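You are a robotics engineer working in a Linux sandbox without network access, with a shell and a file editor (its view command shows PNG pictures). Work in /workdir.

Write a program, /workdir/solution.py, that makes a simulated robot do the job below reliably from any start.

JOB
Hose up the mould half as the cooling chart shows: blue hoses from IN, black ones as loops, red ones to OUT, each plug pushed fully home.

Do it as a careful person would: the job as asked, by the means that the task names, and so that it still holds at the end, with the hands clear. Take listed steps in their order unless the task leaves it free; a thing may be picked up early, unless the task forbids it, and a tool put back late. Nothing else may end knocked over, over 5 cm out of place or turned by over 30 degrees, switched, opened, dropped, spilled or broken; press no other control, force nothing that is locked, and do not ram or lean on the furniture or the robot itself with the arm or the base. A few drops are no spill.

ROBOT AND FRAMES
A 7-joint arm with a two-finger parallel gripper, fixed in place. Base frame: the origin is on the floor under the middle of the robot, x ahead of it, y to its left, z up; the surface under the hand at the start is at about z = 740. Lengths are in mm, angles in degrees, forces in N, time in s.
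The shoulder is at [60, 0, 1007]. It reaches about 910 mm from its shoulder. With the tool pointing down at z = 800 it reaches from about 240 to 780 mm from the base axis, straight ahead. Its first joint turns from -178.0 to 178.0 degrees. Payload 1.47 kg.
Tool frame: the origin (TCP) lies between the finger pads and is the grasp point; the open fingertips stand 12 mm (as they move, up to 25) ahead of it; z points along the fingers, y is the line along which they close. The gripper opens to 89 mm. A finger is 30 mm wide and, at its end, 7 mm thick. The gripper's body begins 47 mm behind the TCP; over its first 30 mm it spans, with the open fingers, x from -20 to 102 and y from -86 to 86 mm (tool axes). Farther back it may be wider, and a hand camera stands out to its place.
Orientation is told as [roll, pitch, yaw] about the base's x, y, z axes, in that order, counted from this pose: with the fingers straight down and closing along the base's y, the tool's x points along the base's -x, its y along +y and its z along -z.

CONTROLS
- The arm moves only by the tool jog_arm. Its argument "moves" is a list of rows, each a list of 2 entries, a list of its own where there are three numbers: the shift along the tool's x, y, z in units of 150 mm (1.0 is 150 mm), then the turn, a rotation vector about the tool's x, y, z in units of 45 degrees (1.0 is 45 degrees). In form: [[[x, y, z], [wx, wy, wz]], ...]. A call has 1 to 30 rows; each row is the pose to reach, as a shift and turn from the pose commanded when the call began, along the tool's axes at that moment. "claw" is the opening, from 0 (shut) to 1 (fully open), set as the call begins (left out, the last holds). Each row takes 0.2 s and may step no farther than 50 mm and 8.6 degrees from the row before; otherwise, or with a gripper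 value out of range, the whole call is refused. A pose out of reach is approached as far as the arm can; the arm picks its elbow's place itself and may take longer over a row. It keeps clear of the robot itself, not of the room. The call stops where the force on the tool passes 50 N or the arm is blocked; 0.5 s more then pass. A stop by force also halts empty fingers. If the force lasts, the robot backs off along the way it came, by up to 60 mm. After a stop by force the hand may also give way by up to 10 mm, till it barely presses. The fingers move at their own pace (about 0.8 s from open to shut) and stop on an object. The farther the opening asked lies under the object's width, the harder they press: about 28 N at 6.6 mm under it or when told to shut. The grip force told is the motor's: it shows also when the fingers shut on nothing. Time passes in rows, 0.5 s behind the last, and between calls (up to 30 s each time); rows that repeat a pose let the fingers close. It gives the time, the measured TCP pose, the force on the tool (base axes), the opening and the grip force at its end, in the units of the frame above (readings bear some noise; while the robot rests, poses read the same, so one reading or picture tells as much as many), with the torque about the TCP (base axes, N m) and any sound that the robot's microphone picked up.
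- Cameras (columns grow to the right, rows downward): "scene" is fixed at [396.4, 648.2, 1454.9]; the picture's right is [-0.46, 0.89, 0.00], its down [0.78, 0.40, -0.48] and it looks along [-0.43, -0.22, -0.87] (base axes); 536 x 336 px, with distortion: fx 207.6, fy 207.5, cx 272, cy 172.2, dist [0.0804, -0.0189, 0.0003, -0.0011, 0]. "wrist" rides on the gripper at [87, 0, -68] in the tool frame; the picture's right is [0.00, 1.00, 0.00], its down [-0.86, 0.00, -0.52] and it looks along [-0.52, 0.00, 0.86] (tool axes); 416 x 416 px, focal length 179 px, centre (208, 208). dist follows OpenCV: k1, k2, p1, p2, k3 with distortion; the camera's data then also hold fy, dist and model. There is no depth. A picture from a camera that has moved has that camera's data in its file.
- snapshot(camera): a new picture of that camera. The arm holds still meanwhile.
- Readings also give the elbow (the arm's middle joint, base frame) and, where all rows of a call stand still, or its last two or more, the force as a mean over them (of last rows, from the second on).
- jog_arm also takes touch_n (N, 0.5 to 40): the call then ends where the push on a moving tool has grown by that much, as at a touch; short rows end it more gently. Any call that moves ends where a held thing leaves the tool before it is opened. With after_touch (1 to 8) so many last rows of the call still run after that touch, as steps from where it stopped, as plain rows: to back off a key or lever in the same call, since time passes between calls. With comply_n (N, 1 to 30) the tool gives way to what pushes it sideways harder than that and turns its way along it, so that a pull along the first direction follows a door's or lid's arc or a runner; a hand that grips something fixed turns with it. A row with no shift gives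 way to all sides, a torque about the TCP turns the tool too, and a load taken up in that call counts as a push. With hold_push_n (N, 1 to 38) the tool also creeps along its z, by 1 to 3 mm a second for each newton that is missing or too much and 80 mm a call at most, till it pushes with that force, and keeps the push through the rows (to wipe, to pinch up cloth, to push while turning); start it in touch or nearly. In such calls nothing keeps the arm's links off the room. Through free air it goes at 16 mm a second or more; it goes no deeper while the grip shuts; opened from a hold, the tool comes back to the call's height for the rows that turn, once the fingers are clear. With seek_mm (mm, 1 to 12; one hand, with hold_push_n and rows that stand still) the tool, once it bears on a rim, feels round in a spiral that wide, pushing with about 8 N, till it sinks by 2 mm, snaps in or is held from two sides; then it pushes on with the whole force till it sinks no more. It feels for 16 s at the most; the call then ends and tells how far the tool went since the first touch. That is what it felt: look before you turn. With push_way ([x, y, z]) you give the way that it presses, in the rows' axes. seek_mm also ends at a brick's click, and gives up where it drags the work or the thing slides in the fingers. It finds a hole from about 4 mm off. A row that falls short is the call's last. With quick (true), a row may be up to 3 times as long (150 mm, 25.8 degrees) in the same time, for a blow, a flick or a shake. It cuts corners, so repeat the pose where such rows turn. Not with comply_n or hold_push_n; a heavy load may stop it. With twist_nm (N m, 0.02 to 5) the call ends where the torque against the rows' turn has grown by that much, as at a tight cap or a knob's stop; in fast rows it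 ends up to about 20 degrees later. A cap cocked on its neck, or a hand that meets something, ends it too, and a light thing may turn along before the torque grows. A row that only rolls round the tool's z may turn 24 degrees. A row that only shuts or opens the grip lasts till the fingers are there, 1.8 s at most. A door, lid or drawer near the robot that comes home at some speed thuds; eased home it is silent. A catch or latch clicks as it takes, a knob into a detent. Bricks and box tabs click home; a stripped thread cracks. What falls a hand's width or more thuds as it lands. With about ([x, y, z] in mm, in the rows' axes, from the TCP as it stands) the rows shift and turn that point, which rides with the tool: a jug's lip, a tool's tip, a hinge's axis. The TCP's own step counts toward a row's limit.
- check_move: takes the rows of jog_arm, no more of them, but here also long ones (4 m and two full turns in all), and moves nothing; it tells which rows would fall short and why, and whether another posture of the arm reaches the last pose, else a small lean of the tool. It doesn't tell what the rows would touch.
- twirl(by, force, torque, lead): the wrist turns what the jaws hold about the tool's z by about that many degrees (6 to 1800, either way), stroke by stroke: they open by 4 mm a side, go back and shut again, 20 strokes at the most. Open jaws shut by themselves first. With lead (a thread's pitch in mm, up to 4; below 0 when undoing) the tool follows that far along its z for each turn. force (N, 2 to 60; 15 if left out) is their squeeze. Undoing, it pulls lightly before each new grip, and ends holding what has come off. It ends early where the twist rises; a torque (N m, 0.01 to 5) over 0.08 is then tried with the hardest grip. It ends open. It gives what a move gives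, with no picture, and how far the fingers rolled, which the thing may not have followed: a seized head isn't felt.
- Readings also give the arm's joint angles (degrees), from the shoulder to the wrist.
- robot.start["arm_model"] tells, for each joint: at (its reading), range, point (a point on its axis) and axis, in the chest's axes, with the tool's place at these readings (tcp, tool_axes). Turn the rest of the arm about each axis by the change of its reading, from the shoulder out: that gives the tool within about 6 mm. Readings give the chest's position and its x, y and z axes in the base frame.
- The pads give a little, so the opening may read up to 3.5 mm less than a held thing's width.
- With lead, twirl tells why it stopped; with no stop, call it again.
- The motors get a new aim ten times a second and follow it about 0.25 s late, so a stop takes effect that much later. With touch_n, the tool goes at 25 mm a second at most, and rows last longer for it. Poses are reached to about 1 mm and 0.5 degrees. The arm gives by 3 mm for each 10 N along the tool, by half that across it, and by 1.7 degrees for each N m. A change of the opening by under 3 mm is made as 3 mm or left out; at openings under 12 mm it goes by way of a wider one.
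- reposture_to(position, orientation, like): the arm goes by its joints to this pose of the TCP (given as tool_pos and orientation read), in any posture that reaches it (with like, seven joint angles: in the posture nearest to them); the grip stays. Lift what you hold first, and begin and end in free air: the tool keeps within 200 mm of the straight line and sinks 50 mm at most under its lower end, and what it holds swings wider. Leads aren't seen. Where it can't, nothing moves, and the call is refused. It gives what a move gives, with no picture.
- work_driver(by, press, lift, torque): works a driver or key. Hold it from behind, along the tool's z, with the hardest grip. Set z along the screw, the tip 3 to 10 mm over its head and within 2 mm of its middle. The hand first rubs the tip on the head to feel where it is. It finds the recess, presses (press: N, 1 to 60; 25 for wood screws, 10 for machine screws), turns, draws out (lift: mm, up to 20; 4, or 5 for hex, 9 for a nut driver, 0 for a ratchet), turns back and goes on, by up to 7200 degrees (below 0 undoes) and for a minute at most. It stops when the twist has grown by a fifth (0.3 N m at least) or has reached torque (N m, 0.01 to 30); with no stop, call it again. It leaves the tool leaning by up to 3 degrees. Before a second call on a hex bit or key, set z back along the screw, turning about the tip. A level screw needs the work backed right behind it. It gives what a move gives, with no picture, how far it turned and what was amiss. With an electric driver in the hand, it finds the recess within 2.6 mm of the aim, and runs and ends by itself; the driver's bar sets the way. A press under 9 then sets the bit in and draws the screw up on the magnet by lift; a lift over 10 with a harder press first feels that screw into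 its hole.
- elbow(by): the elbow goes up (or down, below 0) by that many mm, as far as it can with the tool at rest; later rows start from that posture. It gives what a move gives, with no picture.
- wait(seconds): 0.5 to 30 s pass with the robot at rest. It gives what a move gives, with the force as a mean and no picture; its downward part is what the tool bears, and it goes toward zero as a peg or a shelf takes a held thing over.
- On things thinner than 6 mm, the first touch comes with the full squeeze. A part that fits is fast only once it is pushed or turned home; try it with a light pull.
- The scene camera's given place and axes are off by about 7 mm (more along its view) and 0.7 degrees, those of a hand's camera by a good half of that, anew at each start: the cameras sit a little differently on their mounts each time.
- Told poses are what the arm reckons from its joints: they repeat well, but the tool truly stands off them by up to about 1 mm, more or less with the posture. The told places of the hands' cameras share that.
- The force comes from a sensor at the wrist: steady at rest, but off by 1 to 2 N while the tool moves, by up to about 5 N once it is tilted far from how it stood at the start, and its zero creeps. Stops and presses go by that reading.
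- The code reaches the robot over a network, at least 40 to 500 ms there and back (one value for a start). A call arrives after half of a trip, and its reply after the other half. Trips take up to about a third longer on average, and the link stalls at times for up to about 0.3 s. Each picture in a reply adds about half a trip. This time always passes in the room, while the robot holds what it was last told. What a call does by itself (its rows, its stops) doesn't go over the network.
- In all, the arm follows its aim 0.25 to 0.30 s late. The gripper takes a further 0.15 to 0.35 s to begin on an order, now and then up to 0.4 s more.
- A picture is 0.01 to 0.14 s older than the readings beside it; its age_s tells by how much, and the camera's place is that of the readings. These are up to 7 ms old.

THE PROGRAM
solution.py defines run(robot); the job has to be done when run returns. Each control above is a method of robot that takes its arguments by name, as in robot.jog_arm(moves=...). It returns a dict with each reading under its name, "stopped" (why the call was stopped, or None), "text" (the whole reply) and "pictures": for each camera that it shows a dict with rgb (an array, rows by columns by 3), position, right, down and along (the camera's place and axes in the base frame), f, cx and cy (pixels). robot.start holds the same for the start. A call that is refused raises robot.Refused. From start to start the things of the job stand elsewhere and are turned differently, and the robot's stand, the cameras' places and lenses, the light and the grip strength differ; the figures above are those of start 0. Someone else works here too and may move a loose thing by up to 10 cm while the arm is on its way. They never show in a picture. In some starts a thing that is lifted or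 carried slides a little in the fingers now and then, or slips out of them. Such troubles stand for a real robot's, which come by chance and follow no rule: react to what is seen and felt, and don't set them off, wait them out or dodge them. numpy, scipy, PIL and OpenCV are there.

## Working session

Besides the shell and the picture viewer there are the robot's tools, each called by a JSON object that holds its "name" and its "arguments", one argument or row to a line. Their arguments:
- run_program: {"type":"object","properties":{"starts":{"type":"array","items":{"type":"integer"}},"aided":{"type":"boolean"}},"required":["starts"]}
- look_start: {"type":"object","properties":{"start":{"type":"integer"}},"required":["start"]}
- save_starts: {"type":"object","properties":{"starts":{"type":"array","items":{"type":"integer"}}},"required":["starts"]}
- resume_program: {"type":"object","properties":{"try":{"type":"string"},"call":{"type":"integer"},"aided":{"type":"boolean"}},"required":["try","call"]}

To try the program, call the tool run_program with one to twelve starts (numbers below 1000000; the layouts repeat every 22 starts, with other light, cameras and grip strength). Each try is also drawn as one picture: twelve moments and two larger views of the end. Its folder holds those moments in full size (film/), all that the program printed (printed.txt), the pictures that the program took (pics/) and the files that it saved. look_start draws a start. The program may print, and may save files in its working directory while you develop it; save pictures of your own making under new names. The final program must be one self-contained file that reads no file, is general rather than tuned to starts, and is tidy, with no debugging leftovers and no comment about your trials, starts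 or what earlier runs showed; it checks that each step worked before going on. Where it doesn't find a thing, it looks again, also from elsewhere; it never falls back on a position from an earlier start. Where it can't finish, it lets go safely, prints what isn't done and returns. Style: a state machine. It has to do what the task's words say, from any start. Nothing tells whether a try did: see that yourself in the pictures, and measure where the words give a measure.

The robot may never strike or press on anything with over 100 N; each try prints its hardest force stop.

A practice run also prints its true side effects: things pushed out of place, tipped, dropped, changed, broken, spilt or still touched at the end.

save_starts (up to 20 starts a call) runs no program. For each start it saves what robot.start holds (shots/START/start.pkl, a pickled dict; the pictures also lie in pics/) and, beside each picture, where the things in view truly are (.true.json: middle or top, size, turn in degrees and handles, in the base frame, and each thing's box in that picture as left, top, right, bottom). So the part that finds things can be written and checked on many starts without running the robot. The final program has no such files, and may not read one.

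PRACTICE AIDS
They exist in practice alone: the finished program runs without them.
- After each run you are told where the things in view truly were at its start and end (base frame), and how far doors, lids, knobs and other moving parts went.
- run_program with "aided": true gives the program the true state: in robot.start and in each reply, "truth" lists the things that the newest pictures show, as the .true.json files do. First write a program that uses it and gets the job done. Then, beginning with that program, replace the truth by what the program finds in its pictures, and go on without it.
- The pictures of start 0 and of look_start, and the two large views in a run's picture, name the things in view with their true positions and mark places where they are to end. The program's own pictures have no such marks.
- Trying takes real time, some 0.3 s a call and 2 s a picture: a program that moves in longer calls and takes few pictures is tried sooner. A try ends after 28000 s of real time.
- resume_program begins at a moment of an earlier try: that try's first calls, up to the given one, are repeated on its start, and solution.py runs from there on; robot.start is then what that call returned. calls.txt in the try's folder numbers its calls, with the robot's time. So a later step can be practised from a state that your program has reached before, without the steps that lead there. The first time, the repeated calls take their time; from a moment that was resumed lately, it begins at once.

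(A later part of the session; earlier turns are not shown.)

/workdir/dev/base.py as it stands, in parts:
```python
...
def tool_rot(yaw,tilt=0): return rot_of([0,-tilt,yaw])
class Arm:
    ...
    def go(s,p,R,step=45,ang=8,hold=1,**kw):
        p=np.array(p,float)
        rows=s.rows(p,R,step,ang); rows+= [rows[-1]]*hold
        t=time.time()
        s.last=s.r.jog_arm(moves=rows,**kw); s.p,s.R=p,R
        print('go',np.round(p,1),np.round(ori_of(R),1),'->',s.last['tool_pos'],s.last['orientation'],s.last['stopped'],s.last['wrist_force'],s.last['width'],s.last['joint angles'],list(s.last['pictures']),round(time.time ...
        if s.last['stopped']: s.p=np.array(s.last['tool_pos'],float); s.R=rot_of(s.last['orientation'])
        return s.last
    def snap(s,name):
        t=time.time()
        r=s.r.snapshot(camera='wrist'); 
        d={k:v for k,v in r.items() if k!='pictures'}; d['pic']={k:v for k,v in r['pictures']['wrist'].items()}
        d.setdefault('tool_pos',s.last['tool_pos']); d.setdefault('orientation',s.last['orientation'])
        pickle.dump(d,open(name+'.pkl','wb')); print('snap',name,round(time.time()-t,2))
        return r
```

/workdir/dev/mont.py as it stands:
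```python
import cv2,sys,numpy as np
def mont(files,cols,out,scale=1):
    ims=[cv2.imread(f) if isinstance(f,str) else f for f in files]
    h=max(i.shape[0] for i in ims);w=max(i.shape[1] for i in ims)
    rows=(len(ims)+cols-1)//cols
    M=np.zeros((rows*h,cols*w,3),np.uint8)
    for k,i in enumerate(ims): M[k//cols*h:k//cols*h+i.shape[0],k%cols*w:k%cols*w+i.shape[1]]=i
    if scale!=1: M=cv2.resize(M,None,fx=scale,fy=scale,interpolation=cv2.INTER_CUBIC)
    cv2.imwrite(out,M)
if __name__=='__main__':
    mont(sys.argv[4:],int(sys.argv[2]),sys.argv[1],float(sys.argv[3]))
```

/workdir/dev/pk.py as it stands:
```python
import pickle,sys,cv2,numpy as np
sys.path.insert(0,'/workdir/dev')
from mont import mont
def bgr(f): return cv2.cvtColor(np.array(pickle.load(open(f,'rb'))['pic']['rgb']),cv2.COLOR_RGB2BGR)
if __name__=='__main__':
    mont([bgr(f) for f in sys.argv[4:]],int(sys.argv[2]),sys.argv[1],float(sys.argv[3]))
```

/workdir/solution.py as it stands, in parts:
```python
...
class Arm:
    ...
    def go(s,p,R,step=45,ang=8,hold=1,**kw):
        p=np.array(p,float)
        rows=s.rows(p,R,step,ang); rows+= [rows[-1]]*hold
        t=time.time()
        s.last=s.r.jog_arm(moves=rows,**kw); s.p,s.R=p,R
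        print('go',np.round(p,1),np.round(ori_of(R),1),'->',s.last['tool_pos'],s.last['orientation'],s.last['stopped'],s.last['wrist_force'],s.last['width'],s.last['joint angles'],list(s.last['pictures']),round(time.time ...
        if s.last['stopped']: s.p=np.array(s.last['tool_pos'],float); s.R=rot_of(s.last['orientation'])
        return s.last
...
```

View /workdir/dev/a.png

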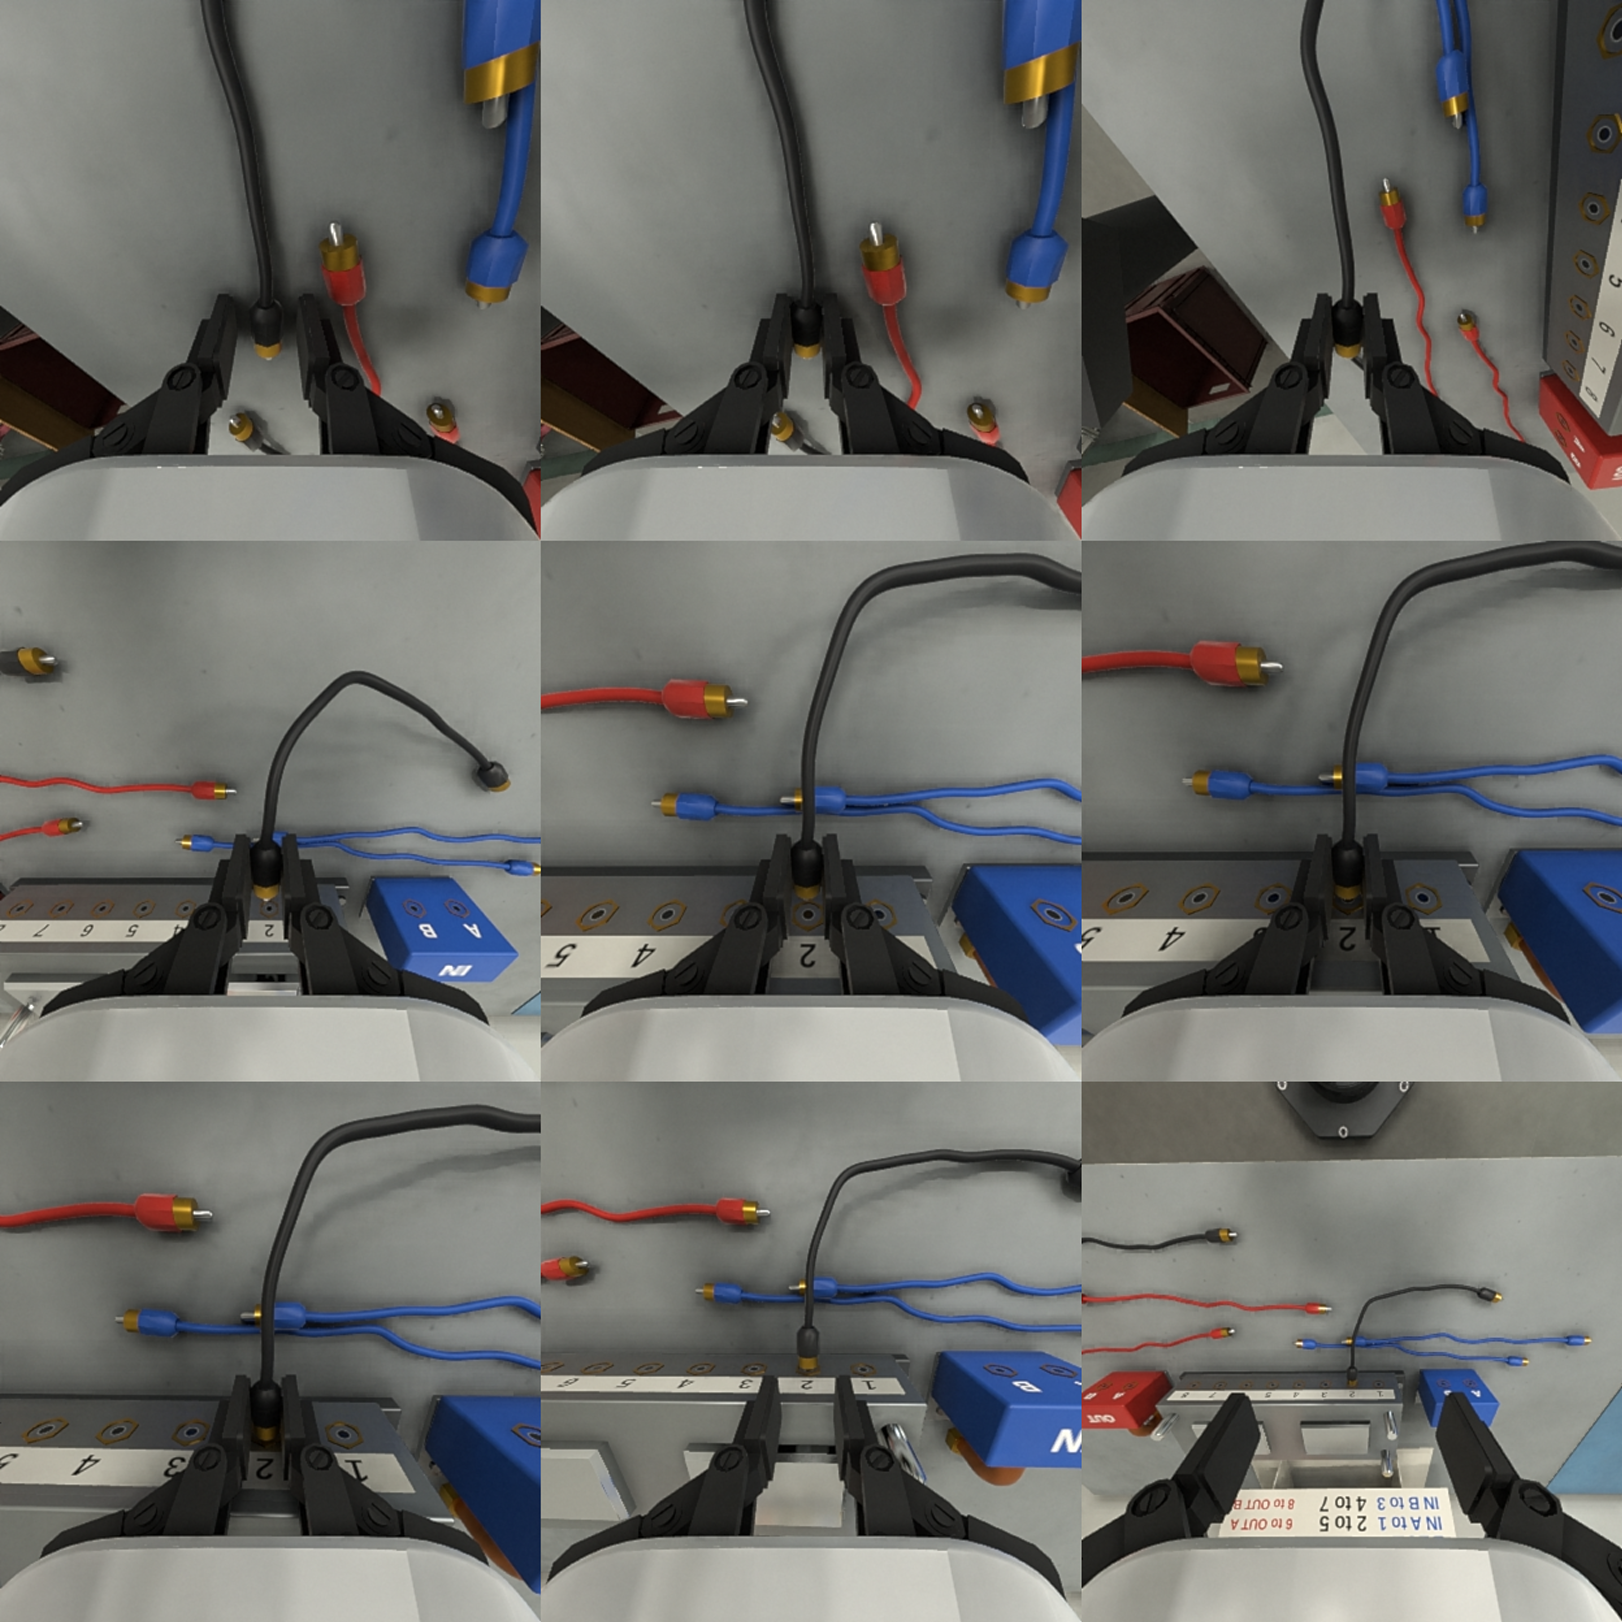

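```bash
cd /workdir; cat runs/006_start0/calls.txt | tr '\n' ';'; cat dev/base.py > solution.py; cat >> solution.py <<'E'
def run(robot):
    a=Arm(robot)
    c=np.array([536.1,417.7,787.5]); yaw=45
    n=np.array([np.cos(np.radians(yaw)),np.sin(np.radians(yaw)),0]); l=np.array([-n[1],n[0],0]); z=np.array([0,0,1.])
    P=c+105*l
    a.p=P-40*n+18*z;a.R=tool_rot(45)
    import io,contextlib
    def step(d,**k):
        with contextlib.redirect_stdout(io.StringIO()): r=a.go(P-d*n+18*z,tool_rot(45),step=5,hold=2,**k)
        B=np.c_[n,l,z]
        print(d,np.round((r['tool_pos']-P)@B,1),r['orientation'],np.round(np.array(r['mean force'])@B,1),np.round(np.array(r['ft_torque'])@B,2),r['width'],r['stopped'],[x for x in r['text'].split('\n') if 'sound' in x or 'click' in x or 'hear' in x])
        return r
    for d in list(range(29,11,-1)):
        r=step(d)
        if abs(np.dot(r['mean force'],n))>40: break
    r=a.snap('h0');print([(t['centre'],t['yaw'],t['tilt']) for t in r['truth'] if t['name']=='black hose plug'])
    for d in (16,18,20,21,22): step(d)
    r=a.snap('h1');print([(t['centre'],t['yaw'],t['tilt']) for t in r['truth'] if t['name']=='black hose plug'])
E
```

```text
1 2.6 s jog_arm;2 3.8 s jog_arm;3 5.5 s jog_arm;4 5.5 s snapshot;5 7.8 s jog_arm;6 7.9 s snapshot;7 9.8 s jog_arm;8 9.9 s snapshot;9 14.6 s jog_arm;10 14.7 s snapshot;11 16.9 s jog_arm;12 17.0 s snapshot;13 19.6 s jog_arm;14 19.6 s snapshot;15 32.3 s jog_arm;16 32.4 s snapshot;17 33.9 s jog_arm;18 35.2 s jog_arm;19 35.3 s snapshot;20 37.2 s jog_arm;21 37.3 s snapshot;
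```

{"name": "resume_program", "arguments": {
  "try": "runs/006_start0",
  "call": 11,
  "aided": true
}}

```text
start 0: the program ran to its end; ended at 46 s after 25 calls; force stops 0; side effects: cool black b is still touched; picture: runs/007_start0/film.png
truly, at the start (base frame, mm): blue hose middle [366.0, 540.0, 744.0]; blue hose plug middle [253.0, 679.0, 748.0], turned 36.0 degrees; blue hose plug middle [480.0, 400.0, 748.0], turned 21.0 degrees; blue hose middle [294.0, 582.0, 744.0]; blue hose plug middle [168.0, 710.0, 748.0], turned 43.0 degrees; blue hose plug middle [421.0, 454.0, 748.0], turned -134.0 degrees; black hose middle [333.0, 460.0, 744.0]; black hose plug middle [248.0, 582.0, 748.0], turned -135.0 degrees; black hose plug middle [404.0, 328.0, 748.0], turned 24.0 degrees; black hose middle [541.0, 129.0, 744.0]; black hose plug middle [428.0, 228.0, 748.0], turned 47.0 degrees; black hose plug middle [653.0, 30.0, 748.0], turned -126.0 degrees; red hose middle [537.0, 245.0, 744.0]; red hose plug middle [417.0, 379.0, 748.0], turned 39.0 degrees; red hose plug middle [657.0, 111.0, 748.0], turned 37.0 degrees; red hose middle [700.0, 193.0, 744.0]
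truly, at the end (base frame, mm): blue hose middle [366.0, 540.0, 744.0]; blue hose plug middle [253.0, 679.0, 748.0], turned 36.0 degrees; blue hose plug middle [480.0, 400.0, 748.0], turned 21.0 degrees; blue hose middle [294.0, 582.0, 744.0]; blue hose plug middle [168.0, 710.0, 748.0], turned 43.0 degrees; blue hose plug middle [421.0, 454.0, 748.0], turned -134.0 degrees; black hose middle [335.0, 455.0, 762.0]; black hose plug middle [237.0, 543.0, 749.0], turned 23.0 degrees; black hose plug middle [452.0, 482.0, 788.0], turned -142.0 degrees; black hose middle [541.0, 129.0, 744.0]; black hose plug middle [653.0, 30.0, 748.0], turned -126.0 degrees; red hose middle [537.0, 245.0, 744.0]; red hose plug middle [417.0, 379.0, 748.0], turned 39.0 degrees; red hose plug middle [657.0, 111.0, 748.0], turned 37.0 degrees; red hose middle [700.0, 193.0, 744.0]; red hose plug middle [553.0, 297.0, 748.0], turned 52.0 degrees
29 [-29.   -0.1  18.1] [-0.2, -0.1, 45.0] [ 0.2 -0.2 -0.2] [ 0.04  0.02 -0.01] 16.8 None []
28 [-27.9  -0.5  18.2] [-0.2, -0.1, 45.0] [ 0.1 -0.3 -0.2] [ 0.05  0.01 -0.01] 16.8 None []
27 [-27.   -0.6  17.9] [-0.2, -0.1, 45.0] [ 0.1 -0.1 -0.1] [-0.05 -0.04 -0.01] 16.8 None []
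26 [-25.7   0.1  17.7] [-0.2, -0.1, 45.0] [-0.1 -0.1  0. ] [-0.04 -0.02 -0.01] 16.8 None []
25 [-25.7   0.1  17.7] [-0.2, -0.1, 45.0] [-0.1  0.2  0. ] [ 0.01  0.01 -0.01] 16.8 None []
24 [-25.1   0.   17.7] [-0.1, 0.0, 45.1] [-2.5  0.4  1. ] [ 0.03 -0.03  0.01] 16.8 None []
23 [-24.7   0.1  18. ] [-0.1, 0.1, 45.1] [-4.4  0.7  1.7] [-0.01 -0.    0.01] 16.8 None []
22 [-24.3   0.2  18. ] [-0.2, 0.1, 45.0] [-6.  -0.5  2.2] [ 0.01 -0.04 -0.01] 16.8 None []
21 [-23.4   0.   18. ] [-0.2, 0.2, 45.0] [-8.3 -0.5  2.9] [ 0.05 -0.04 -0.01] 16.8 None []
20 [-23.3   0.   18.1] [-0.2, 0.2, 45.0] [-9.4 -0.6  3.2] [ 0.04 -0.04 -0.01] 16.8 None []
19 [-22.8  -0.1  18.1] [-0.2, 0.3, 45.1] [-11.2  -0.3   4. ] [ 0.07  0.   -0.01] 16.8 None []
18 [-22.7   0.   18.1] [-0.2, 0.4, 45.1] [-12.1  -0.4   4.3] [0.04 0.06 0.  ] 16.8 None []
17 [-21.8   0.3  18.2] [-0.2, 0.5, 45.0] [-13.1  -0.9   4.8] [-0.04  0.08 -0.03] 16.8 None []
16 [-21.5   0.2  18.2] [-0.2, 0.6, 45.0] [-15.6  -0.6   6. ] [-0.05  0.13 -0.02] 16.8 None []
15 [-21.4   0.2  18.2] [-0.3, 0.7, 45.0] [-16.5  -0.7   6.4] [-0.04  0.12 -0.03] 16.8 None []
14 [-21.   -0.1  18.2] [-0.2, 0.8, 45.0] [-18.5  -0.6   7.1] [-0.06  0.14 -0.02] 16.8 None []
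13 [-20.6  -0.1  18.2] [-0.2, 0.9, 45.1] [-21.   -0.5   8.1] [ 0.01  0.19 -0.02] 16.8 None []
12 [-20.3  -0.1  18.2] [-0.3, 0.9, 45.0] [-22.8  -1.5   8.9] [-0.07  0.2  -0.05] 16.8 None []
snap h0 0.52
[([237.0, 543.0, 749.0], 22.0, 90), ([452.0, 482.0, 788.0], 60.0, 89), ([428.0, 228.0, 748.0], 47.0, 90), ([653.0, 30.0, 748.0], -126.0, 90)]
16 [-20.4  -0.1  18. ] [-0.2, 0.4, 45.1] [-11.5  -0.    4.1] [-0.01  0.08 -0.02] 16.8 None []
18 [-20.5  -0.2  17.9] [-0.2, 0.3, 45.0] [-9.1 -0.1  3.2] [-0.04  0.06 -0.02] 16.8 None []
20 [-20.6  -0.3  17.8] [-0.1, 0.0, 45.1] [-3.8  0.5  0.8] [-0.    0.07  0.  ] 16.8 None []
21 [-20.6  -0.2  17.8] [-0.2, -0.1, 45.0] [-0.9  0.5 -0.2] [-0.06 -0.01  0.  ] 16.8 None []
22 [-20.6  -0.2  17.8] [-0.2, -0.2, 45.0] [ 2.6  0.2 -1.1] [ 0.   -0.03 -0.01] 16.8 None []
snap h1 0.47
[([237.0, 543.0, 749.0], 23.0, 90), ([452.0, 482.0, 788.0], -142.0, 90), ([428.0, 228.0, 748.0], 47.0, 90), ([653.0, 30.0, 748.0], -126.0, 90)]
```

```bash
cd /workdir; cat dev/base.py > solution.py; cat >> solution.py <<'E'
def run(robot):
    a=Arm(robot)
    c=np.array([536.1,417.7,787.5]); yaw=45
    n=np.array([np.cos(np.radians(yaw)),np.sin(np.radians(yaw)),0]); l=np.array([-n[1],n[0],0]); z=np.array([0,0,1.])
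    P=c+105*l
    a.p=P-40*n+18*z;a.R=tool_rot(45)
    import io,contextlib
    off=np.zeros(3)
    def step(d,**k):
        with contextlib.redirect_stdout(io.StringIO()): r=a.go(P-d*n+18*z+off,tool_rot(45),step=5,hold=2,**k)
        B=np.c_[n,l,z]
        F=np.array(r['mean force']); 
        print(d,np.round(off@B,1),np.round((r['tool_pos']-P)@B,1),r['orientation'],np.round(F@B,1),np.round(np.array(r['ft_torque'])@B,2),r['width'],r['stopped'],[x for x in r['text'].split('\n') if 'sound' in x or 'click' in x or 'hear' in x])
        off[:]+=0.25*(F-n*(F@n))
        return r
    for d in [29,26]+list(np.arange(24,0,-1.5)):
        r=step(d)
        if abs(np.dot(r['mean force'],n))>42: break
    r=a.snap('h0');print([(t['centre'],t['yaw'],t['tilt']) for t in r['truth'] if t['name']=='black hose plug'])
    for d in (10,14,17,19,20,21): step(d)
    step(19,claw=.3)
    a.go(P-19*n+80*z,tool_rot(45))
    r=a.snap('h1');print([(t['centre'],t['yaw'],t['tilt']) for t in r['truth'] if t['name']=='black hose plug'])
    a.go(P-50*n+50*z+60*l,tool_rot(-10));a.snap('h2')
E
```

```text
(no output)
```

{"name": "resume_program", "arguments": {
  "try": "runs/006_start0",
  "call": 11,
  "aided": true
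}}

```text
start 0: the program ran to its end; ended at 52 s after 30 calls; force stops 0; side effects: none; picture: runs/008_start0/film.png
truly, at the start (base frame, mm): blue hose middle [366.0, 540.0, 744.0]; blue hose plug middle [253.0, 679.0, 748.0], turned 36.0 degrees; blue hose plug middle [480.0, 400.0, 748.0], turned 21.0 degrees; blue hose middle [294.0, 582.0, 744.0]; blue hose plug middle [168.0, 710.0, 748.0], turned 43.0 degrees; blue hose plug middle [421.0, 454.0, 748.0], turned -134.0 degrees; black hose middle [333.0, 460.0, 744.0]; black hose plug middle [248.0, 582.0, 748.0], turned -135.0 degrees; black hose plug middle [404.0, 328.0, 748.0], turned 24.0 degrees; black hose middle [541.0, 129.0, 744.0]; black hose plug middle [428.0, 228.0, 748.0], turned 47.0 degrees; black hose plug middle [653.0, 30.0, 748.0], turned -126.0 degrees; red hose middle [537.0, 245.0, 744.0]; red hose plug middle [417.0, 379.0, 748.0], turned 39.0 degrees; red hose plug middle [657.0, 111.0, 748.0], turned 37.0 degrees; red hose middle [700.0, 193.0, 744.0]
truly, at the end (base frame, mm): blue hose middle [366.0, 540.0, 744.0]; blue hose plug middle [253.0, 679.0, 748.0], turned 36.0 degrees; blue hose plug middle [480.0, 400.0, 748.0], turned 21.0 degrees; blue hose middle [294.0, 582.0, 744.0]; blue hose plug middle [168.0, 710.0, 748.0], turned 43.0 degrees; blue hose plug middle [421.0, 454.0, 748.0], turned -134.0 degrees; black hose middle [337.0, 457.0, 762.0]; black hose plug middle [236.0, 543.0, 749.0], turned 23.0 degrees; black hose plug middle [455.0, 485.0, 788.0], turned -31.0 degrees; black hose middle [541.0, 129.0, 744.0]; black hose plug middle [428.0, 228.0, 748.0], turned 47.0 degrees; black hose plug middle [653.0, 30.0, 748.0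], turned -126.0 degrees; red hose middle [537.0, 245.0, 744.0]; red hose plug middle [417.0, 379.0, 748.0], turned 39.0 degrees; red hose plug middle [657.0, 111.0, 748.0], turned 37.0 degrees; red hose middle [700.0, 193.0, 744.0]
-21.6   0.   18.4] [-0.2, 1.0, 45.1] [-15.7  -0.7   2.5] [ 0.05  0.19 -0.01] 16.8 None []
13.5 [-0.  -0.5  3.6] [-21.1   0.   18.4] [-0.2, 1.1, 45.1] [-17.9  -0.4   3.3] [ 0.02  0.26 -0.02] 16.8 None []
12.0 [-0.  -0.6  4.4] [-20.8  -0.1  18.5] [-0.2, 1.3, 45.1] [-19.6  -0.1   3.2] [ 0.06  0.27 -0.01] 16.8 None []
10.5 [-0.  -0.7  5.2] [-20.4   0.   18.6] [-0.3, 1.5, 45.1] [-21.2  -0.8   2.9] [ 0.04  0.35 -0.02] 16.8 None []
9.0 [-0.  -0.9  5.9] [-20.2   0.   18.6] [-0.3, 1.7, 45.1] [-23.4  -0.9   3.6] [ 0.08  0.36 -0.02] 16.8 None []
7.5 [-0.  -1.1  6.8] [-19.9  -0.1  18.7] [-0.3, 1.9, 45.1] [-25.8  -0.6   2.8] [ 0.01  0.38 -0.02] 16.8 None []
6.0 [-0.  -1.3  7.5] [-16.   -0.1  18.6] [-0.2, 1.6, 45.1] [-20.1   0.1  -0.7] [0.04 0.4  0.  ] 16.8 None ['heard: snap']
4.5 [-0.  -1.2  7.3] [-15.8  -0.1  18.5] [-0.2, 1.3, 45.1] [-22.9   0.5  -0.5] [-0.04  0.02 -0.05] 16.8 None []
3.0 [-0.  -1.1  7.2] [-15.8  -0.1  18.4] [-0.3, 1.2, 45.1] [-29.5  -0.5   2.2] [ 0.07  0.34 -0.06] 16.8 None []
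1.5 [-0.  -1.2  7.8] [-15.8  -0.1  18.3] [-0.3, 1.1, 45.1] [-32.8  -0.3   3.2] [-0.13 -0.11 -0.13] 16.8 None []
snap h0 0.48
[([236.0, 543.0, 749.0], 23.0, 90), ([455.0, 485.0, 788.0], 59.0, 89), ([428.0, 228.0, 748.0], 47.0, 90), ([653.0, 30.0, 748.0], -126.0, 90)]
10 [-0.  -1.3  8.5] [-15.8  -0.1  18.3] [-0.2, 1.0, 45.1] [-8.3  0.9 -6.8] [0.08 0.11 0.01] 16.8 None []
14 [-0.  -1.1  6.8] [-15.9  -0.1  18.3] [-0.1, 0.7, 45.1] [ -0.2   1.5 -12.5] [0.1  0.21 0.02] 16.8 None []
17 [-0.  -0.7  3.7] [-16.1  -0.2  18.4] [-0.1, 0.1, 45.1] [  2.5   2.2 -11.3] [0.06 0.18 0.04] 16.8 None []
19 [-0.  -0.1  0.9] [-16.3  -0.2  18.3] [-0.1, -0.3, 45.1] [  5.2   1.6 -10. ] [0.04 0.11 0.03] 16.8 None []
20 [-0.   0.3 -1.6] [-16.3  -0.2  18.2] [-0.1, -0.6, 45.1] [ 4.6  1.2 -6.5] [0.08 0.07 0.03] 16.8 None []
21 [-0.   0.6 -3.2] [-16.3  -0.1  18.1] [-0.1, -0.7, 45.0] [ 5.6  0.5 -5.8] [0.04 0.02 0.01] 16.8 None []
19 [-0.   0.7 -4.7] [-18.7   0.9  13.4] [0.2, 0.2, 45.0] [-0.  -0.1  0. ] [0.04 0.04 0.  ] 26.4 None []
go [448.4 478.5 867.5] [ 0.  0. 45.] -> [448.3, 478.2, 867.4] [0.0, -0.1, 45.0] None [0.1, 0.0, 0.0] 26.4 [44.6, 33.7, 8.1, 87.2, -5.3, 59.3, -170.9] [] 0.79
snap h1 0.49
[([236.0, 543.0, 749.0], 23.0, 90), ([455.0, 485.0, 788.0], -31.0, 90), ([428.0, 228.0, 748.0], 47.0, 90), ([653.0, 30.0, 748.0], -126.0, 90)]
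go [384.1 499.  837.5] [  0.   0. -10.] -> [384.3, 498.9, 837.0] [0.1, 0.0, -9.9] None [-0.2, 0.1, 0.4] 26.4 [58.0, 31.7, -1.2, 95.4, 0.9, 52.8, -113.7] [] 2.38
snap h2 0.36
```

```bash
cd /workdir
python3 - <<'E'
import sys,cv2
sys.path.insert(0,'dev')
from pk import *
L=[bgr('runs/008_start0/h2.pkl')[::1,::1]]
L=[cv2.resize(L[0],(480,480),interpolation=cv2.INTER_CUBIC)]
def cr(f,x,y,r): return cv2.resize(bgr(f)[y-r:y+r,x-r:x+r],(480,480),interpolation=cv2.INTER_CUBIC)
L+=[cr('runs/006_start0/g6.pkl',135,100,40),cr('runs/006_start0/g0.pkl',265,200,40),cr('runs/006_start0/g4.pkl',205,260,40),cr('runs/008_start0/h1.pkl',205,200,40),cr('runs/006_start0/g4.pkl',60,285,40)]
mont(L,3,'dev/a.png')
E
```

```text
(no output)
```

View /workdir/dev/a.png

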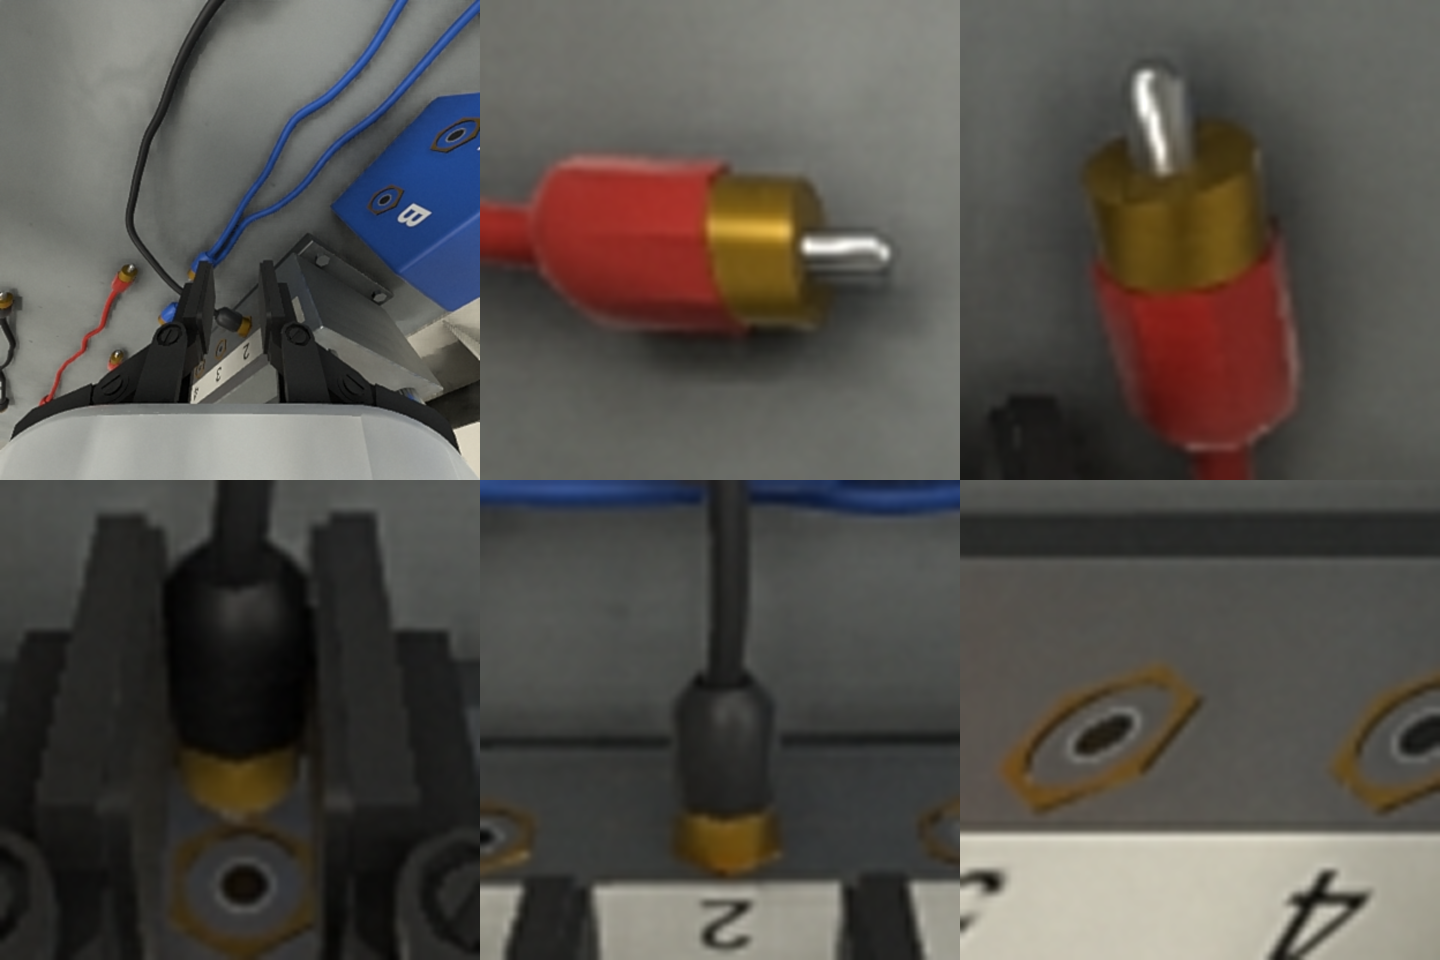

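```bash
mkdir -p /workdir/src; cd /workdir; cat > src/10_head.py <<'E'
"""Hose up a mould half as its cooling chart shows.

Lengths are in mm, angles in degrees, forces in N.  The mould and its two manifolds
are called the rig.  Rig coordinates are (into the port face, to the left, up), from
the middle of the row of ports.
"""
import itertools

import cv2
import numpy as np
from scipy import ndimage
from scipy.optimize import least_squares
from scipy.spatial.transform import Rotation

UP = np.array([0.0, 0.0, 1.0])
SHOULDER = np.array([60.0, 0.0, 1007.0])
NOMINAL_BENCH = 740.0
FULL_OPENING = 89.0

# The rig: where each port lies along the face, and how high things stand.
PORTS = {"IN A": 290.0, "IN B": 248.0,
         **{str(k + 1): 147.0 - 42.0 * k for k in range(8)},
         "OUT A": -248.0, "OUT B": -290.0}
PORT_HEIGHT = 48.0
MANIFOLD_SPAN = 538.0


class Trouble(Exception):
    """A step did not work out as it should."""


def unit(v):
    v = np.asarray(v, float)
    return v / np.maximum(np.linalg.norm(v, axis=-1, keepdims=True), 1e-9)


def wrap(angle):
    return (angle + 180.0) % 360.0 - 180.0


def direction(yaw, pitch=0.0):
    """Unit vector with this compass angle, raised by pitch."""
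    yaw, pitch = np.radians(yaw), np.radians(pitch)
    return np.array([np.cos(yaw) * np.cos(pitch), np.sin(yaw) * np.cos(pitch), np.sin(pitch)])


def compass(v):
    return float(np.degrees(np.arctan2(v[1], v[0])))


def ramp(x, low, high):
    return np.clip((x - low) / (high - low), 0.0, 1.0)


def sample(image, uv):
    """Bilinear look-up of pixel positions (..., 2) in a picture."""
    return ndimage.map_coordinates(image, [uv[..., 1], uv[..., 0]], order=1, mode="nearest")
E
cat > src/20_arm.py <<'E'


# ---------------------------------------------------------------------------- the arm

class Pose:
    """A tool pose.  The hand faces along yaw with its camera behind it; pitch raises
    that direction and roll turns the hand about it.  The yaw is not wrapped, so it
    also tells on which side of its travel the wrist stands."""

    FLIP = np.diag([-1.0, 1.0, -1.0])

    def __init__(self, position, yaw, pitch=0.0, roll=0.0):
        self.position = np.array(position, float)
        self.yaw, self.pitch, self.roll = float(yaw), float(pitch), float(roll)

    @property
    def angles(self):
        return [self.roll, -self.pitch, wrap(self.yaw)]

    @property
    def axes(self):
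        return Rotation.from_euler("xyz", self.angles, degrees=True).as_matrix() @ self.FLIP

    def shifted(self, by):
        return Pose(self.position + by, self.yaw, self.pitch, self.roll)

    def at_height(self, z):
        return self.shifted(UP * (z - self.position[2]))

    def toward(self, other, share, swing=False):
        """The pose part way to another: in a line, or swinging round the shoulder."""
        position = self.position + share * (other.position - self.position)
        if swing:
            a, b = self.position - SHOULDER, other.position - SHOULDER
            radius = (1 - share) * np.hypot(*a[:2]) + share * np.hypot(*b[:2])
            bearing = compass(a) + share * wrap(compass(b) - compass(a))
            position[:2] = (SHOULDER + radius * direction(bearing))[:2]
        mine = np.array([self.yaw, self.pitch, self.roll])
        return Pose(position, *(mine + share * ([other.yaw, other.pitch, other.roll] - mine)))


def wrist_angle(position, yaw):
    """What the last joint reads for a hand pointing down, with the elbow upright."""
    return compass(position - SHOULDER) + 180.0 - yaw


def yaw_within_travel(position, yaw, wrist=0.0):
    """The same direction, unwrapped so that the wrist stands nearest to this angle."""
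    return yaw + 360.0 * round((wrist_angle(position, yaw) - wrist) / 360.0)


class Arm:
    """Moves the tool between poses and keeps track of the pose that is commanded."""

    def __init__(self, robot):
        self.robot = robot
        self.reading = robot.start
        self.aim = self.pose
        self.heard = ""

    @property
    def pose(self):
        roll, pitch, yaw = self.reading["orientation"]
        position = np.array(self.reading["tool_pos"], float)
        yaw = yaw_within_travel(position, yaw, self.reading["joint angles"][6])
        return Pose(position, yaw, -pitch, roll)

    @property
    def width(self):
        return self.reading["width"]

    @property
    def force(self):
        return np.array(self.reading.get("mean force", self.reading["wrist_force"]), float)

    def rows_through(self, waypoints, step, turn, swing):
        poses, last = [], self.aim
        for goal in waypoints:
            trace = [last.toward(goal, s, swing).position for s in np.linspace(0, 1, 9)]
            length = np.linalg.norm(np.diff(trace, axis=0), axis=1).sum()
            angle = np.linalg.norm([goal.yaw - last.yaw, abs(goal.pitch - last.pitch)
                                    + abs(goal.roll - last.roll)])
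            count = int(np.ceil(max(length / step, angle / turn, 1e-3)))
            poses += [last.toward(goal, (k + 1) / count, swing) for k in range(count)]
            last = goal
        return poses

    def move(self, *waypoints, step=42.0, turn=7.5, swing=False, opening=None, rest=0, **guard):
        """Go through the waypoints.  Returns why the move was stopped, or None."""
        poses = self.rows_through(waypoints, step, turn, swing)
        poses += poses[-1:] * rest
        if opening is not None:
            guard["claw"] = float(np.clip(opening / FULL_OPENING, 0.0, 1.0))
        self.heard = ""
        while poses:
            count = 22 if len(poses) > 22 else len(poses)
            batch, poses = poses[:count], poses[count:]
            axes = self.aim.axes
            rows = [[(axes.T @ (p.position - self.aim.position) / 150.0).tolist(),
                     (Rotation.from_matrix(axes.T @ p.axes).as_rotvec(degrees=True) / 45.0).tolist()]
                    for p in batch]
            self.reading = self.robot.jog_arm(moves=rows, **guard)
            self.heard += str(self.reading.get("heard", ""))
            self.aim = batch[-1]
            if self.reading["stopped"]:
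                self.aim = self.pose
                return self.reading["stopped"]
        return None

    def miss(self, goal):
        """How far the tool stands off a pose, in mm and in degrees."""
        pose = self.pose
        angle = Rotation.from_matrix(pose.axes.T @ goal.axes).magnitude()
        return np.linalg.norm(pose.position - goal.position), np.degrees(angle)

    def travel(self, *waypoints, **how):
        """A move through free air, which has to arrive."""
        stopped = self.move(*waypoints, **how)
        distance, angle = self.miss(waypoints[-1])
        if not stopped and (distance > 2.0 or angle > 1.2) and np.linalg.norm(self.force) < 6.0:
            self.move(self.aim, rest=2)
            self.aim = self.pose
            stopped = self.move(waypoints[-1], step=20.0, rest=1)
            distance, angle = self.miss(waypoints[-1])
        if stopped or distance > 4.0 or angle > 2.5:
            self.aim = self.pose
            raise Trouble(f"the arm fell short of its aim ({stopped or 'not reached'})")

    def grip(self, opening):
        self.move(self.aim, opening=opening, rest=2)

    def reposture(self, goal, swivel=0.0):
        """Go to a pose by the joints, with the elbow upright or swung out by swivel."""
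        offset = goal.position - SHOULDER
        stretch = np.hypot(offset[0], offset[1]) - 400.0
        like = [compass(offset) - 0.7 * swivel, 0.16 * stretch, swivel, 120.0 - 0.16 * stretch,
                -0.6 * swivel, 60.0, np.clip(wrist_angle(goal.position, goal.yaw), -170, 170)]
        try:
            self.reading = self.robot.reposture_to(position=goal.position.tolist(),
                                                   orientation=goal.angles,
                                                   like=[float(a) for a in like])
        except self.robot.Refused:
            return False
        self.aim = self.pose
        return not self.reading["stopped"]

    def photograph(self, lens):
        return View(self.robot.snapshot(camera="wrist")["pictures"]["wrist"], lens)
E
cat > src/30_view.py <<'E'


# ---------------------------------------------------------------------------- pictures

class View:
    """A wrist picture.  The lens holds what calibration adds to the camera's told data:
    a shift and a turn in its own axes and a change of its focal length."""

    def __init__(self, picture, lens):
        self.picture = picture
        self.calibrate(lens)
        rgb = np.asarray(picture["rgb"], np.float32) + 1.0
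        plain = rgb[rgb.max(axis=2) < 1.45 * rgb.min(axis=2)]
        plain = plain[plain[:, 1] > 0.8 * np.median(plain[:, 1])]
        cast = np.median(plain / plain.mean(axis=1, keepdims=True), axis=0)
        self.rgb = rgb / cast.astype(np.float32)
        self.grey = self.rgb.mean(axis=2)
        self.size = self.grey.shape[::-1]

    def calibrate(self, lens):
        p = self.picture
        told = np.column_stack([p["right"], p["down"], p["along"]])
        self.origin = p["position"] + told @ lens[:3]
        self.axes = told @ Rotation.from_rotvec(lens[3:6]).as_matrix()
        self.focal = p["f"] * (1.0 + lens[6])
        self.centre = np.array([p["cx"], p["cy"]]) - 0.5

    def project(self, points):
        local = (points - self.origin) @ self.axes
        return local[..., :2] / np.maximum(local[..., 2:], 1.0) * self.focal + self.centre

    def rays(self, uv):
        flat = (np.asarray(uv, float) - self.centre) / self.focal
        return unit(np.concatenate([flat, np.ones_like(flat[..., :1])], axis=-1) @ self.axes.T)

    def on_level(self, uv, z):
        rays = self.rays(uv)
        return self.origin + rays * ((z - self.origin[2]) / np.minimum(rays[..., 2:], -1e-3))

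    def shows(self, uv, margin=2.0):
        """Whether pixels lie in the picture and clear of the nearly shut hand."""
        u, v = uv[..., 0], uv[..., 1]
        hand = np.minimum(213.0 + 0.9 * np.maximum(np.abs(u - self.centre[0]) - 42.0, 0.0), 318.0)
        return (u > margin) & (u < self.size[0] - 1 - margin) & (v > margin) & (v < hand - margin)
E
cat > src/40_rig.py <<'E'


# ---------------------------------------------------------------------------- the rig

class Rig:
    def __init__(self, origin, yaw):
        self.origin, self.yaw = np.array(origin, float), float(yaw)
        self.inward, self.left = direction(yaw), direction(yaw + 90.0)
        self.axes = np.column_stack([self.inward, self.left, UP])
        self.bench = self.origin[2] - PORT_HEIGHT

    def local(self, points):
        return (points - self.origin) @ self.axes

    def world(self, *local):
        return self.origin + self.axes @ local

    def above_bench(self, ahead, left, height):
        return self.world(ahead, left, height - PORT_HEIGHT)

    def port(self, name):
        return self.world(0.0, PORTS[name], 0.0)


def manifold_spots(view):
    """Where thick blue and thick red things stand, if they stand on the bench."""
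    red, green, blue = np.moveaxis(view.rgb, 2, 0)
    spots = []
    for mask in ((blue > 2.0 * red) & (blue > 1.45 * green) & (blue > 45),
                 (red > 2.3 * green) & (red > 2.3 * blue) & (red > 65)):
        mask = cv2.morphologyEx(mask.astype(np.uint8), cv2.MORPH_CLOSE, np.ones((3, 3), np.uint8))
        mask = cv2.morphologyEx(mask, cv2.MORPH_OPEN, np.ones((9, 9), np.uint8))
        count, labels = cv2.connectedComponents(mask)
        found = []
        for label in range(1, count):
            uv = np.argwhere(labels == label)[:, ::-1]
            points = view.on_level(uv, NOMINAL_BENCH + 70.0)
            spread = np.sqrt(np.linalg.eigvalsh(np.cov(points[:, :2].T)))
            middle = points.mean(axis=0)
            if 9.0 < spread[0] and spread[1] < 60.0 and np.hypot(*middle[:2]) < 1000.0:
                found.append(middle)
        spots.append(found)
    return spots


def rough_rig(views):
    """The rig as told by a blue and a red block at the right distance, or None."""
    blues, reds = ([spot for spots in column for spot in spots]
                   for column in zip(*map(manifold_spots, views)))
    pairs = []
    for blue, red in itertools.product(blues, reds):
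        middle, yaw = (blue + red) / 2, compass(blue - red) - 90.0
        error = abs(np.linalg.norm(blue - red) - MANIFOLD_SPAN)
        if error < 70.0 and abs(wrap(compass(middle) - yaw)) < 60.0:
            pairs.append((error, middle - 15.0 * direction(yaw), yaw))
    if not pairs:
        return None
    _, middle, yaw = min(pairs, key=lambda pair: pair[0])
    return Rig([middle[0], middle[1], NOMINAL_BENCH + PORT_HEIGHT], yaw)


def port_scores(view, rig, name, reach, pitch):
    """How much the face round a port looks like a brass ring and like a dark bore, for
    each shift up to reach.  Gives the two maps and the face point of each entry."""
    span = np.arange(-reach - 13.0, reach + 13.01, pitch)
    points = rig.port(name) + span[None, :, None] * rig.left + span[:, None, None] * UP
    uv = view.project(points)
    half = int(round(13.0 / pitch))
    radius = np.hypot(*np.mgrid[-half:half + 1, -half:half + 1]) * pitch
    ring = np.exp(-((radius - 10.0) / 1.6) ** 2).astype(np.float32)
    bore = (ramp(radius, 2.0, 3.8) - 0.45 * ramp(radius, 4.2, 6.0)).astype(np.float32)
    brass = sample(view.rgb[..., 1] - view.rgb[..., 2], uv)
    ring_score = cv2.matchTemplate(brass, ring, cv2.TM_CCOEFF_NORMED)
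    bore_score = cv2.matchTemplate(sample(view.grey, uv), bore, cv2.TM_CCOEFF_NORMED,
                                   mask=(radius < 7.0).astype(np.float32))
    inner = (slice(half, -half),) * 2
    seen = view.shows(uv[inner], margin=6.0)
    return np.nan_to_num(ring_score) * seen, np.nan_to_num(bore_score).clip(-1, 1) * seen, points[inner]


def ports_in_sight(view, rig):
    names = []
    for name in PORTS:
        sight = rig.port(name) - view.origin
        if (view.shows(view.project(rig.port(name)), margin=8.0) and np.linalg.norm(sight) < 330.0
                and unit(sight) @ rig.inward > 0.42):
            names.append(name)
    return names


def sight_ports(view, rig, reach):
    """The pixel of each empty port that is found within reach of where the rig has it."""
    sightings = {}
    for name in ports_in_sight(view, rig):
        ring, bore, points = port_scores(view, rig, name, reach, 0.5)
        score = ndimage.gaussian_filter(ndimage.maximum_filter(ring, 5) + bore, 0.7)
        row, column = np.unravel_index(score.argmax(), score.shape)
        inside = 0 < row < score.shape[0] - 1 and 0 < column < score.shape[1] - 1
        if inside and bore[row, column] > 0.55 and score[row, column] > 1.0:
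            near = (slice(max(row - 3, 0), row + 4), slice(max(column - 3, 0), column + 4))
            weight = np.maximum(bore[near] - 0.85 * bore[near].max(), 0.0)
            point = (points[near] * weight[..., None]).sum(axis=(0, 1)) / weight.sum()
            sightings[name] = view.project(point)
    return sightings


def fit_rig(views, sightings, rig, lens):
    """The rig's pose and the lens that explain the sightings best, and their misfit."""
    prior = np.array([4.0, 4.0, 4.0, 0.008, 0.008, 0.008, 0.004])

    def errors(x):
        trial = Rig(x[:3], x[3])
        rows = []
        for view, seen in zip(views, sightings):
            view.calibrate(x[4:])
            rows += [view.project(trial.port(name)) - uv for name, uv in seen.items()]
        return np.concatenate(rows)

    def residuals(x):
        level = (x[2] - NOMINAL_BENCH - PORT_HEIGHT) / 10.0
        return np.concatenate([errors(x) / 0.5, x[4:] / prior, [level]])

    x = least_squares(residuals, np.concatenate([rig.origin, [rig.yaw], lens]), loss="soft_l1",
                      x_scale=np.concatenate([[4.0, 4.0, 4.0, 0.5], prior])).x
    return Rig(x[:3], x[3]), x[4:], float(np.median(np.abs(errors(x))))


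def measure_rig(views, rig, lens):
    """Refine a rough rig and calibrate the wrist camera on its ports."""
    for reach in (20.0, 10.0, 4.0):
        sightings = [sight_ports(view, rig, reach) for view in views]
        if sum(len(seen) >= 2 for seen in sightings) < 3:
            raise Trouble("too few ports were seen")
        rig, lens, misfit = fit_rig(views, sightings, rig, lens)
    names = set().union(*sightings)
    if misfit > 0.8 or len(names) < len(PORTS) - 1:
        raise Trouble("the ports that were seen do not fit the mould")
    return rig, lens
E
cat > dev/collect_main.py <<'E'

import pickle
def run(robot):
    arm=Arm(robot); lens=np.zeros(7); rec=[]
    def snap(tag):
        r=robot.snapshot(camera='wrist'); rec.append(dict(tag=tag,pic=dict(r['pictures']['wrist']),truth=r.get('truth'),pose=(arm.reading['tool_pos'],arm.reading['orientation']),q=arm.reading['joint angles'],width=arm.width))
        return View(r['pictures']['wrist'],lens)
    def go(*p,**k):
        try: arm.travel(*p,**k)
        except Trouble as e: print('trouble',e,arm.reading['joint angles'],arm.miss(p[-1]))
    try:
        views=[]; rig=None
        first=compass(arm.pose.position-SHOULDER)
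        for k,b in enumerate((30,-15,75)):
            p=SHOULDER+330*direction(b)+UP*90
            g=Pose(p,b+360-20)
            if k==0: print('rep',arm.reposture(g),arm.reading['joint angles']); arm.grip(0)
            else: go(g,swing=True)
            views.append(snap('find')); rig=rough_rig(views)
            if rig: break
        print('rough',k,rig.origin,rig.yaw)
        views=[]
        def facing(p,rel,side):
            w=wrist_angle(p,yaw_within_travel(p,rig.yaw+rel,side*180))
            return yaw_within_travel(p,rig.yaw+rel,side*180)+side*max(0,side*w-165)
        for (a,l,h,rel,pitch,roll,side) in [(-150,220,150,0,40,0,-1),(-90,230,130,-40,25,0,-1),(-110,60,150,-20,30,20,-1),(-90,-80,130,-55,25,-10,-1),(-90,80,130,55,25,10,1),(-110,-60,150,20,30,-20,1),(-90,-230,130,40,25,0,1),(-150,-220,150,0,40,0,1)]:
            p=rig.above_bench(a,l,h)
            go(Pose(p,facing(p,rel,side),pitch,roll)); views.append(snap('cal'))
        try:
            rig,lens=measure_rig(views,rig,lens); print('rig',rig.origin.round(1),round(rig.yaw,2),lens.round(4))
        except Trouble as e: print(e)
        for (a,l,h,rel,pitch,side) in [(-170,-300,230,0,0,1),(-170,-100,230,0,0,1),(-120,0,300,0,55,1),(-170,100,230,0,0,-1),(-170,300,230,0,0,-1)]:
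            p=rig.above_bench(a,l,h)
            go(Pose(p,facing(p,rel,side),pitch)); snap('survey' if pitch==0 else 'chart')
    finally:
        pickle.dump(rec,open('rec.pkl','wb'))
E
cat src/[1-4]*.py dev/collect_main.py > solution.py
```

```text
(no output)
```

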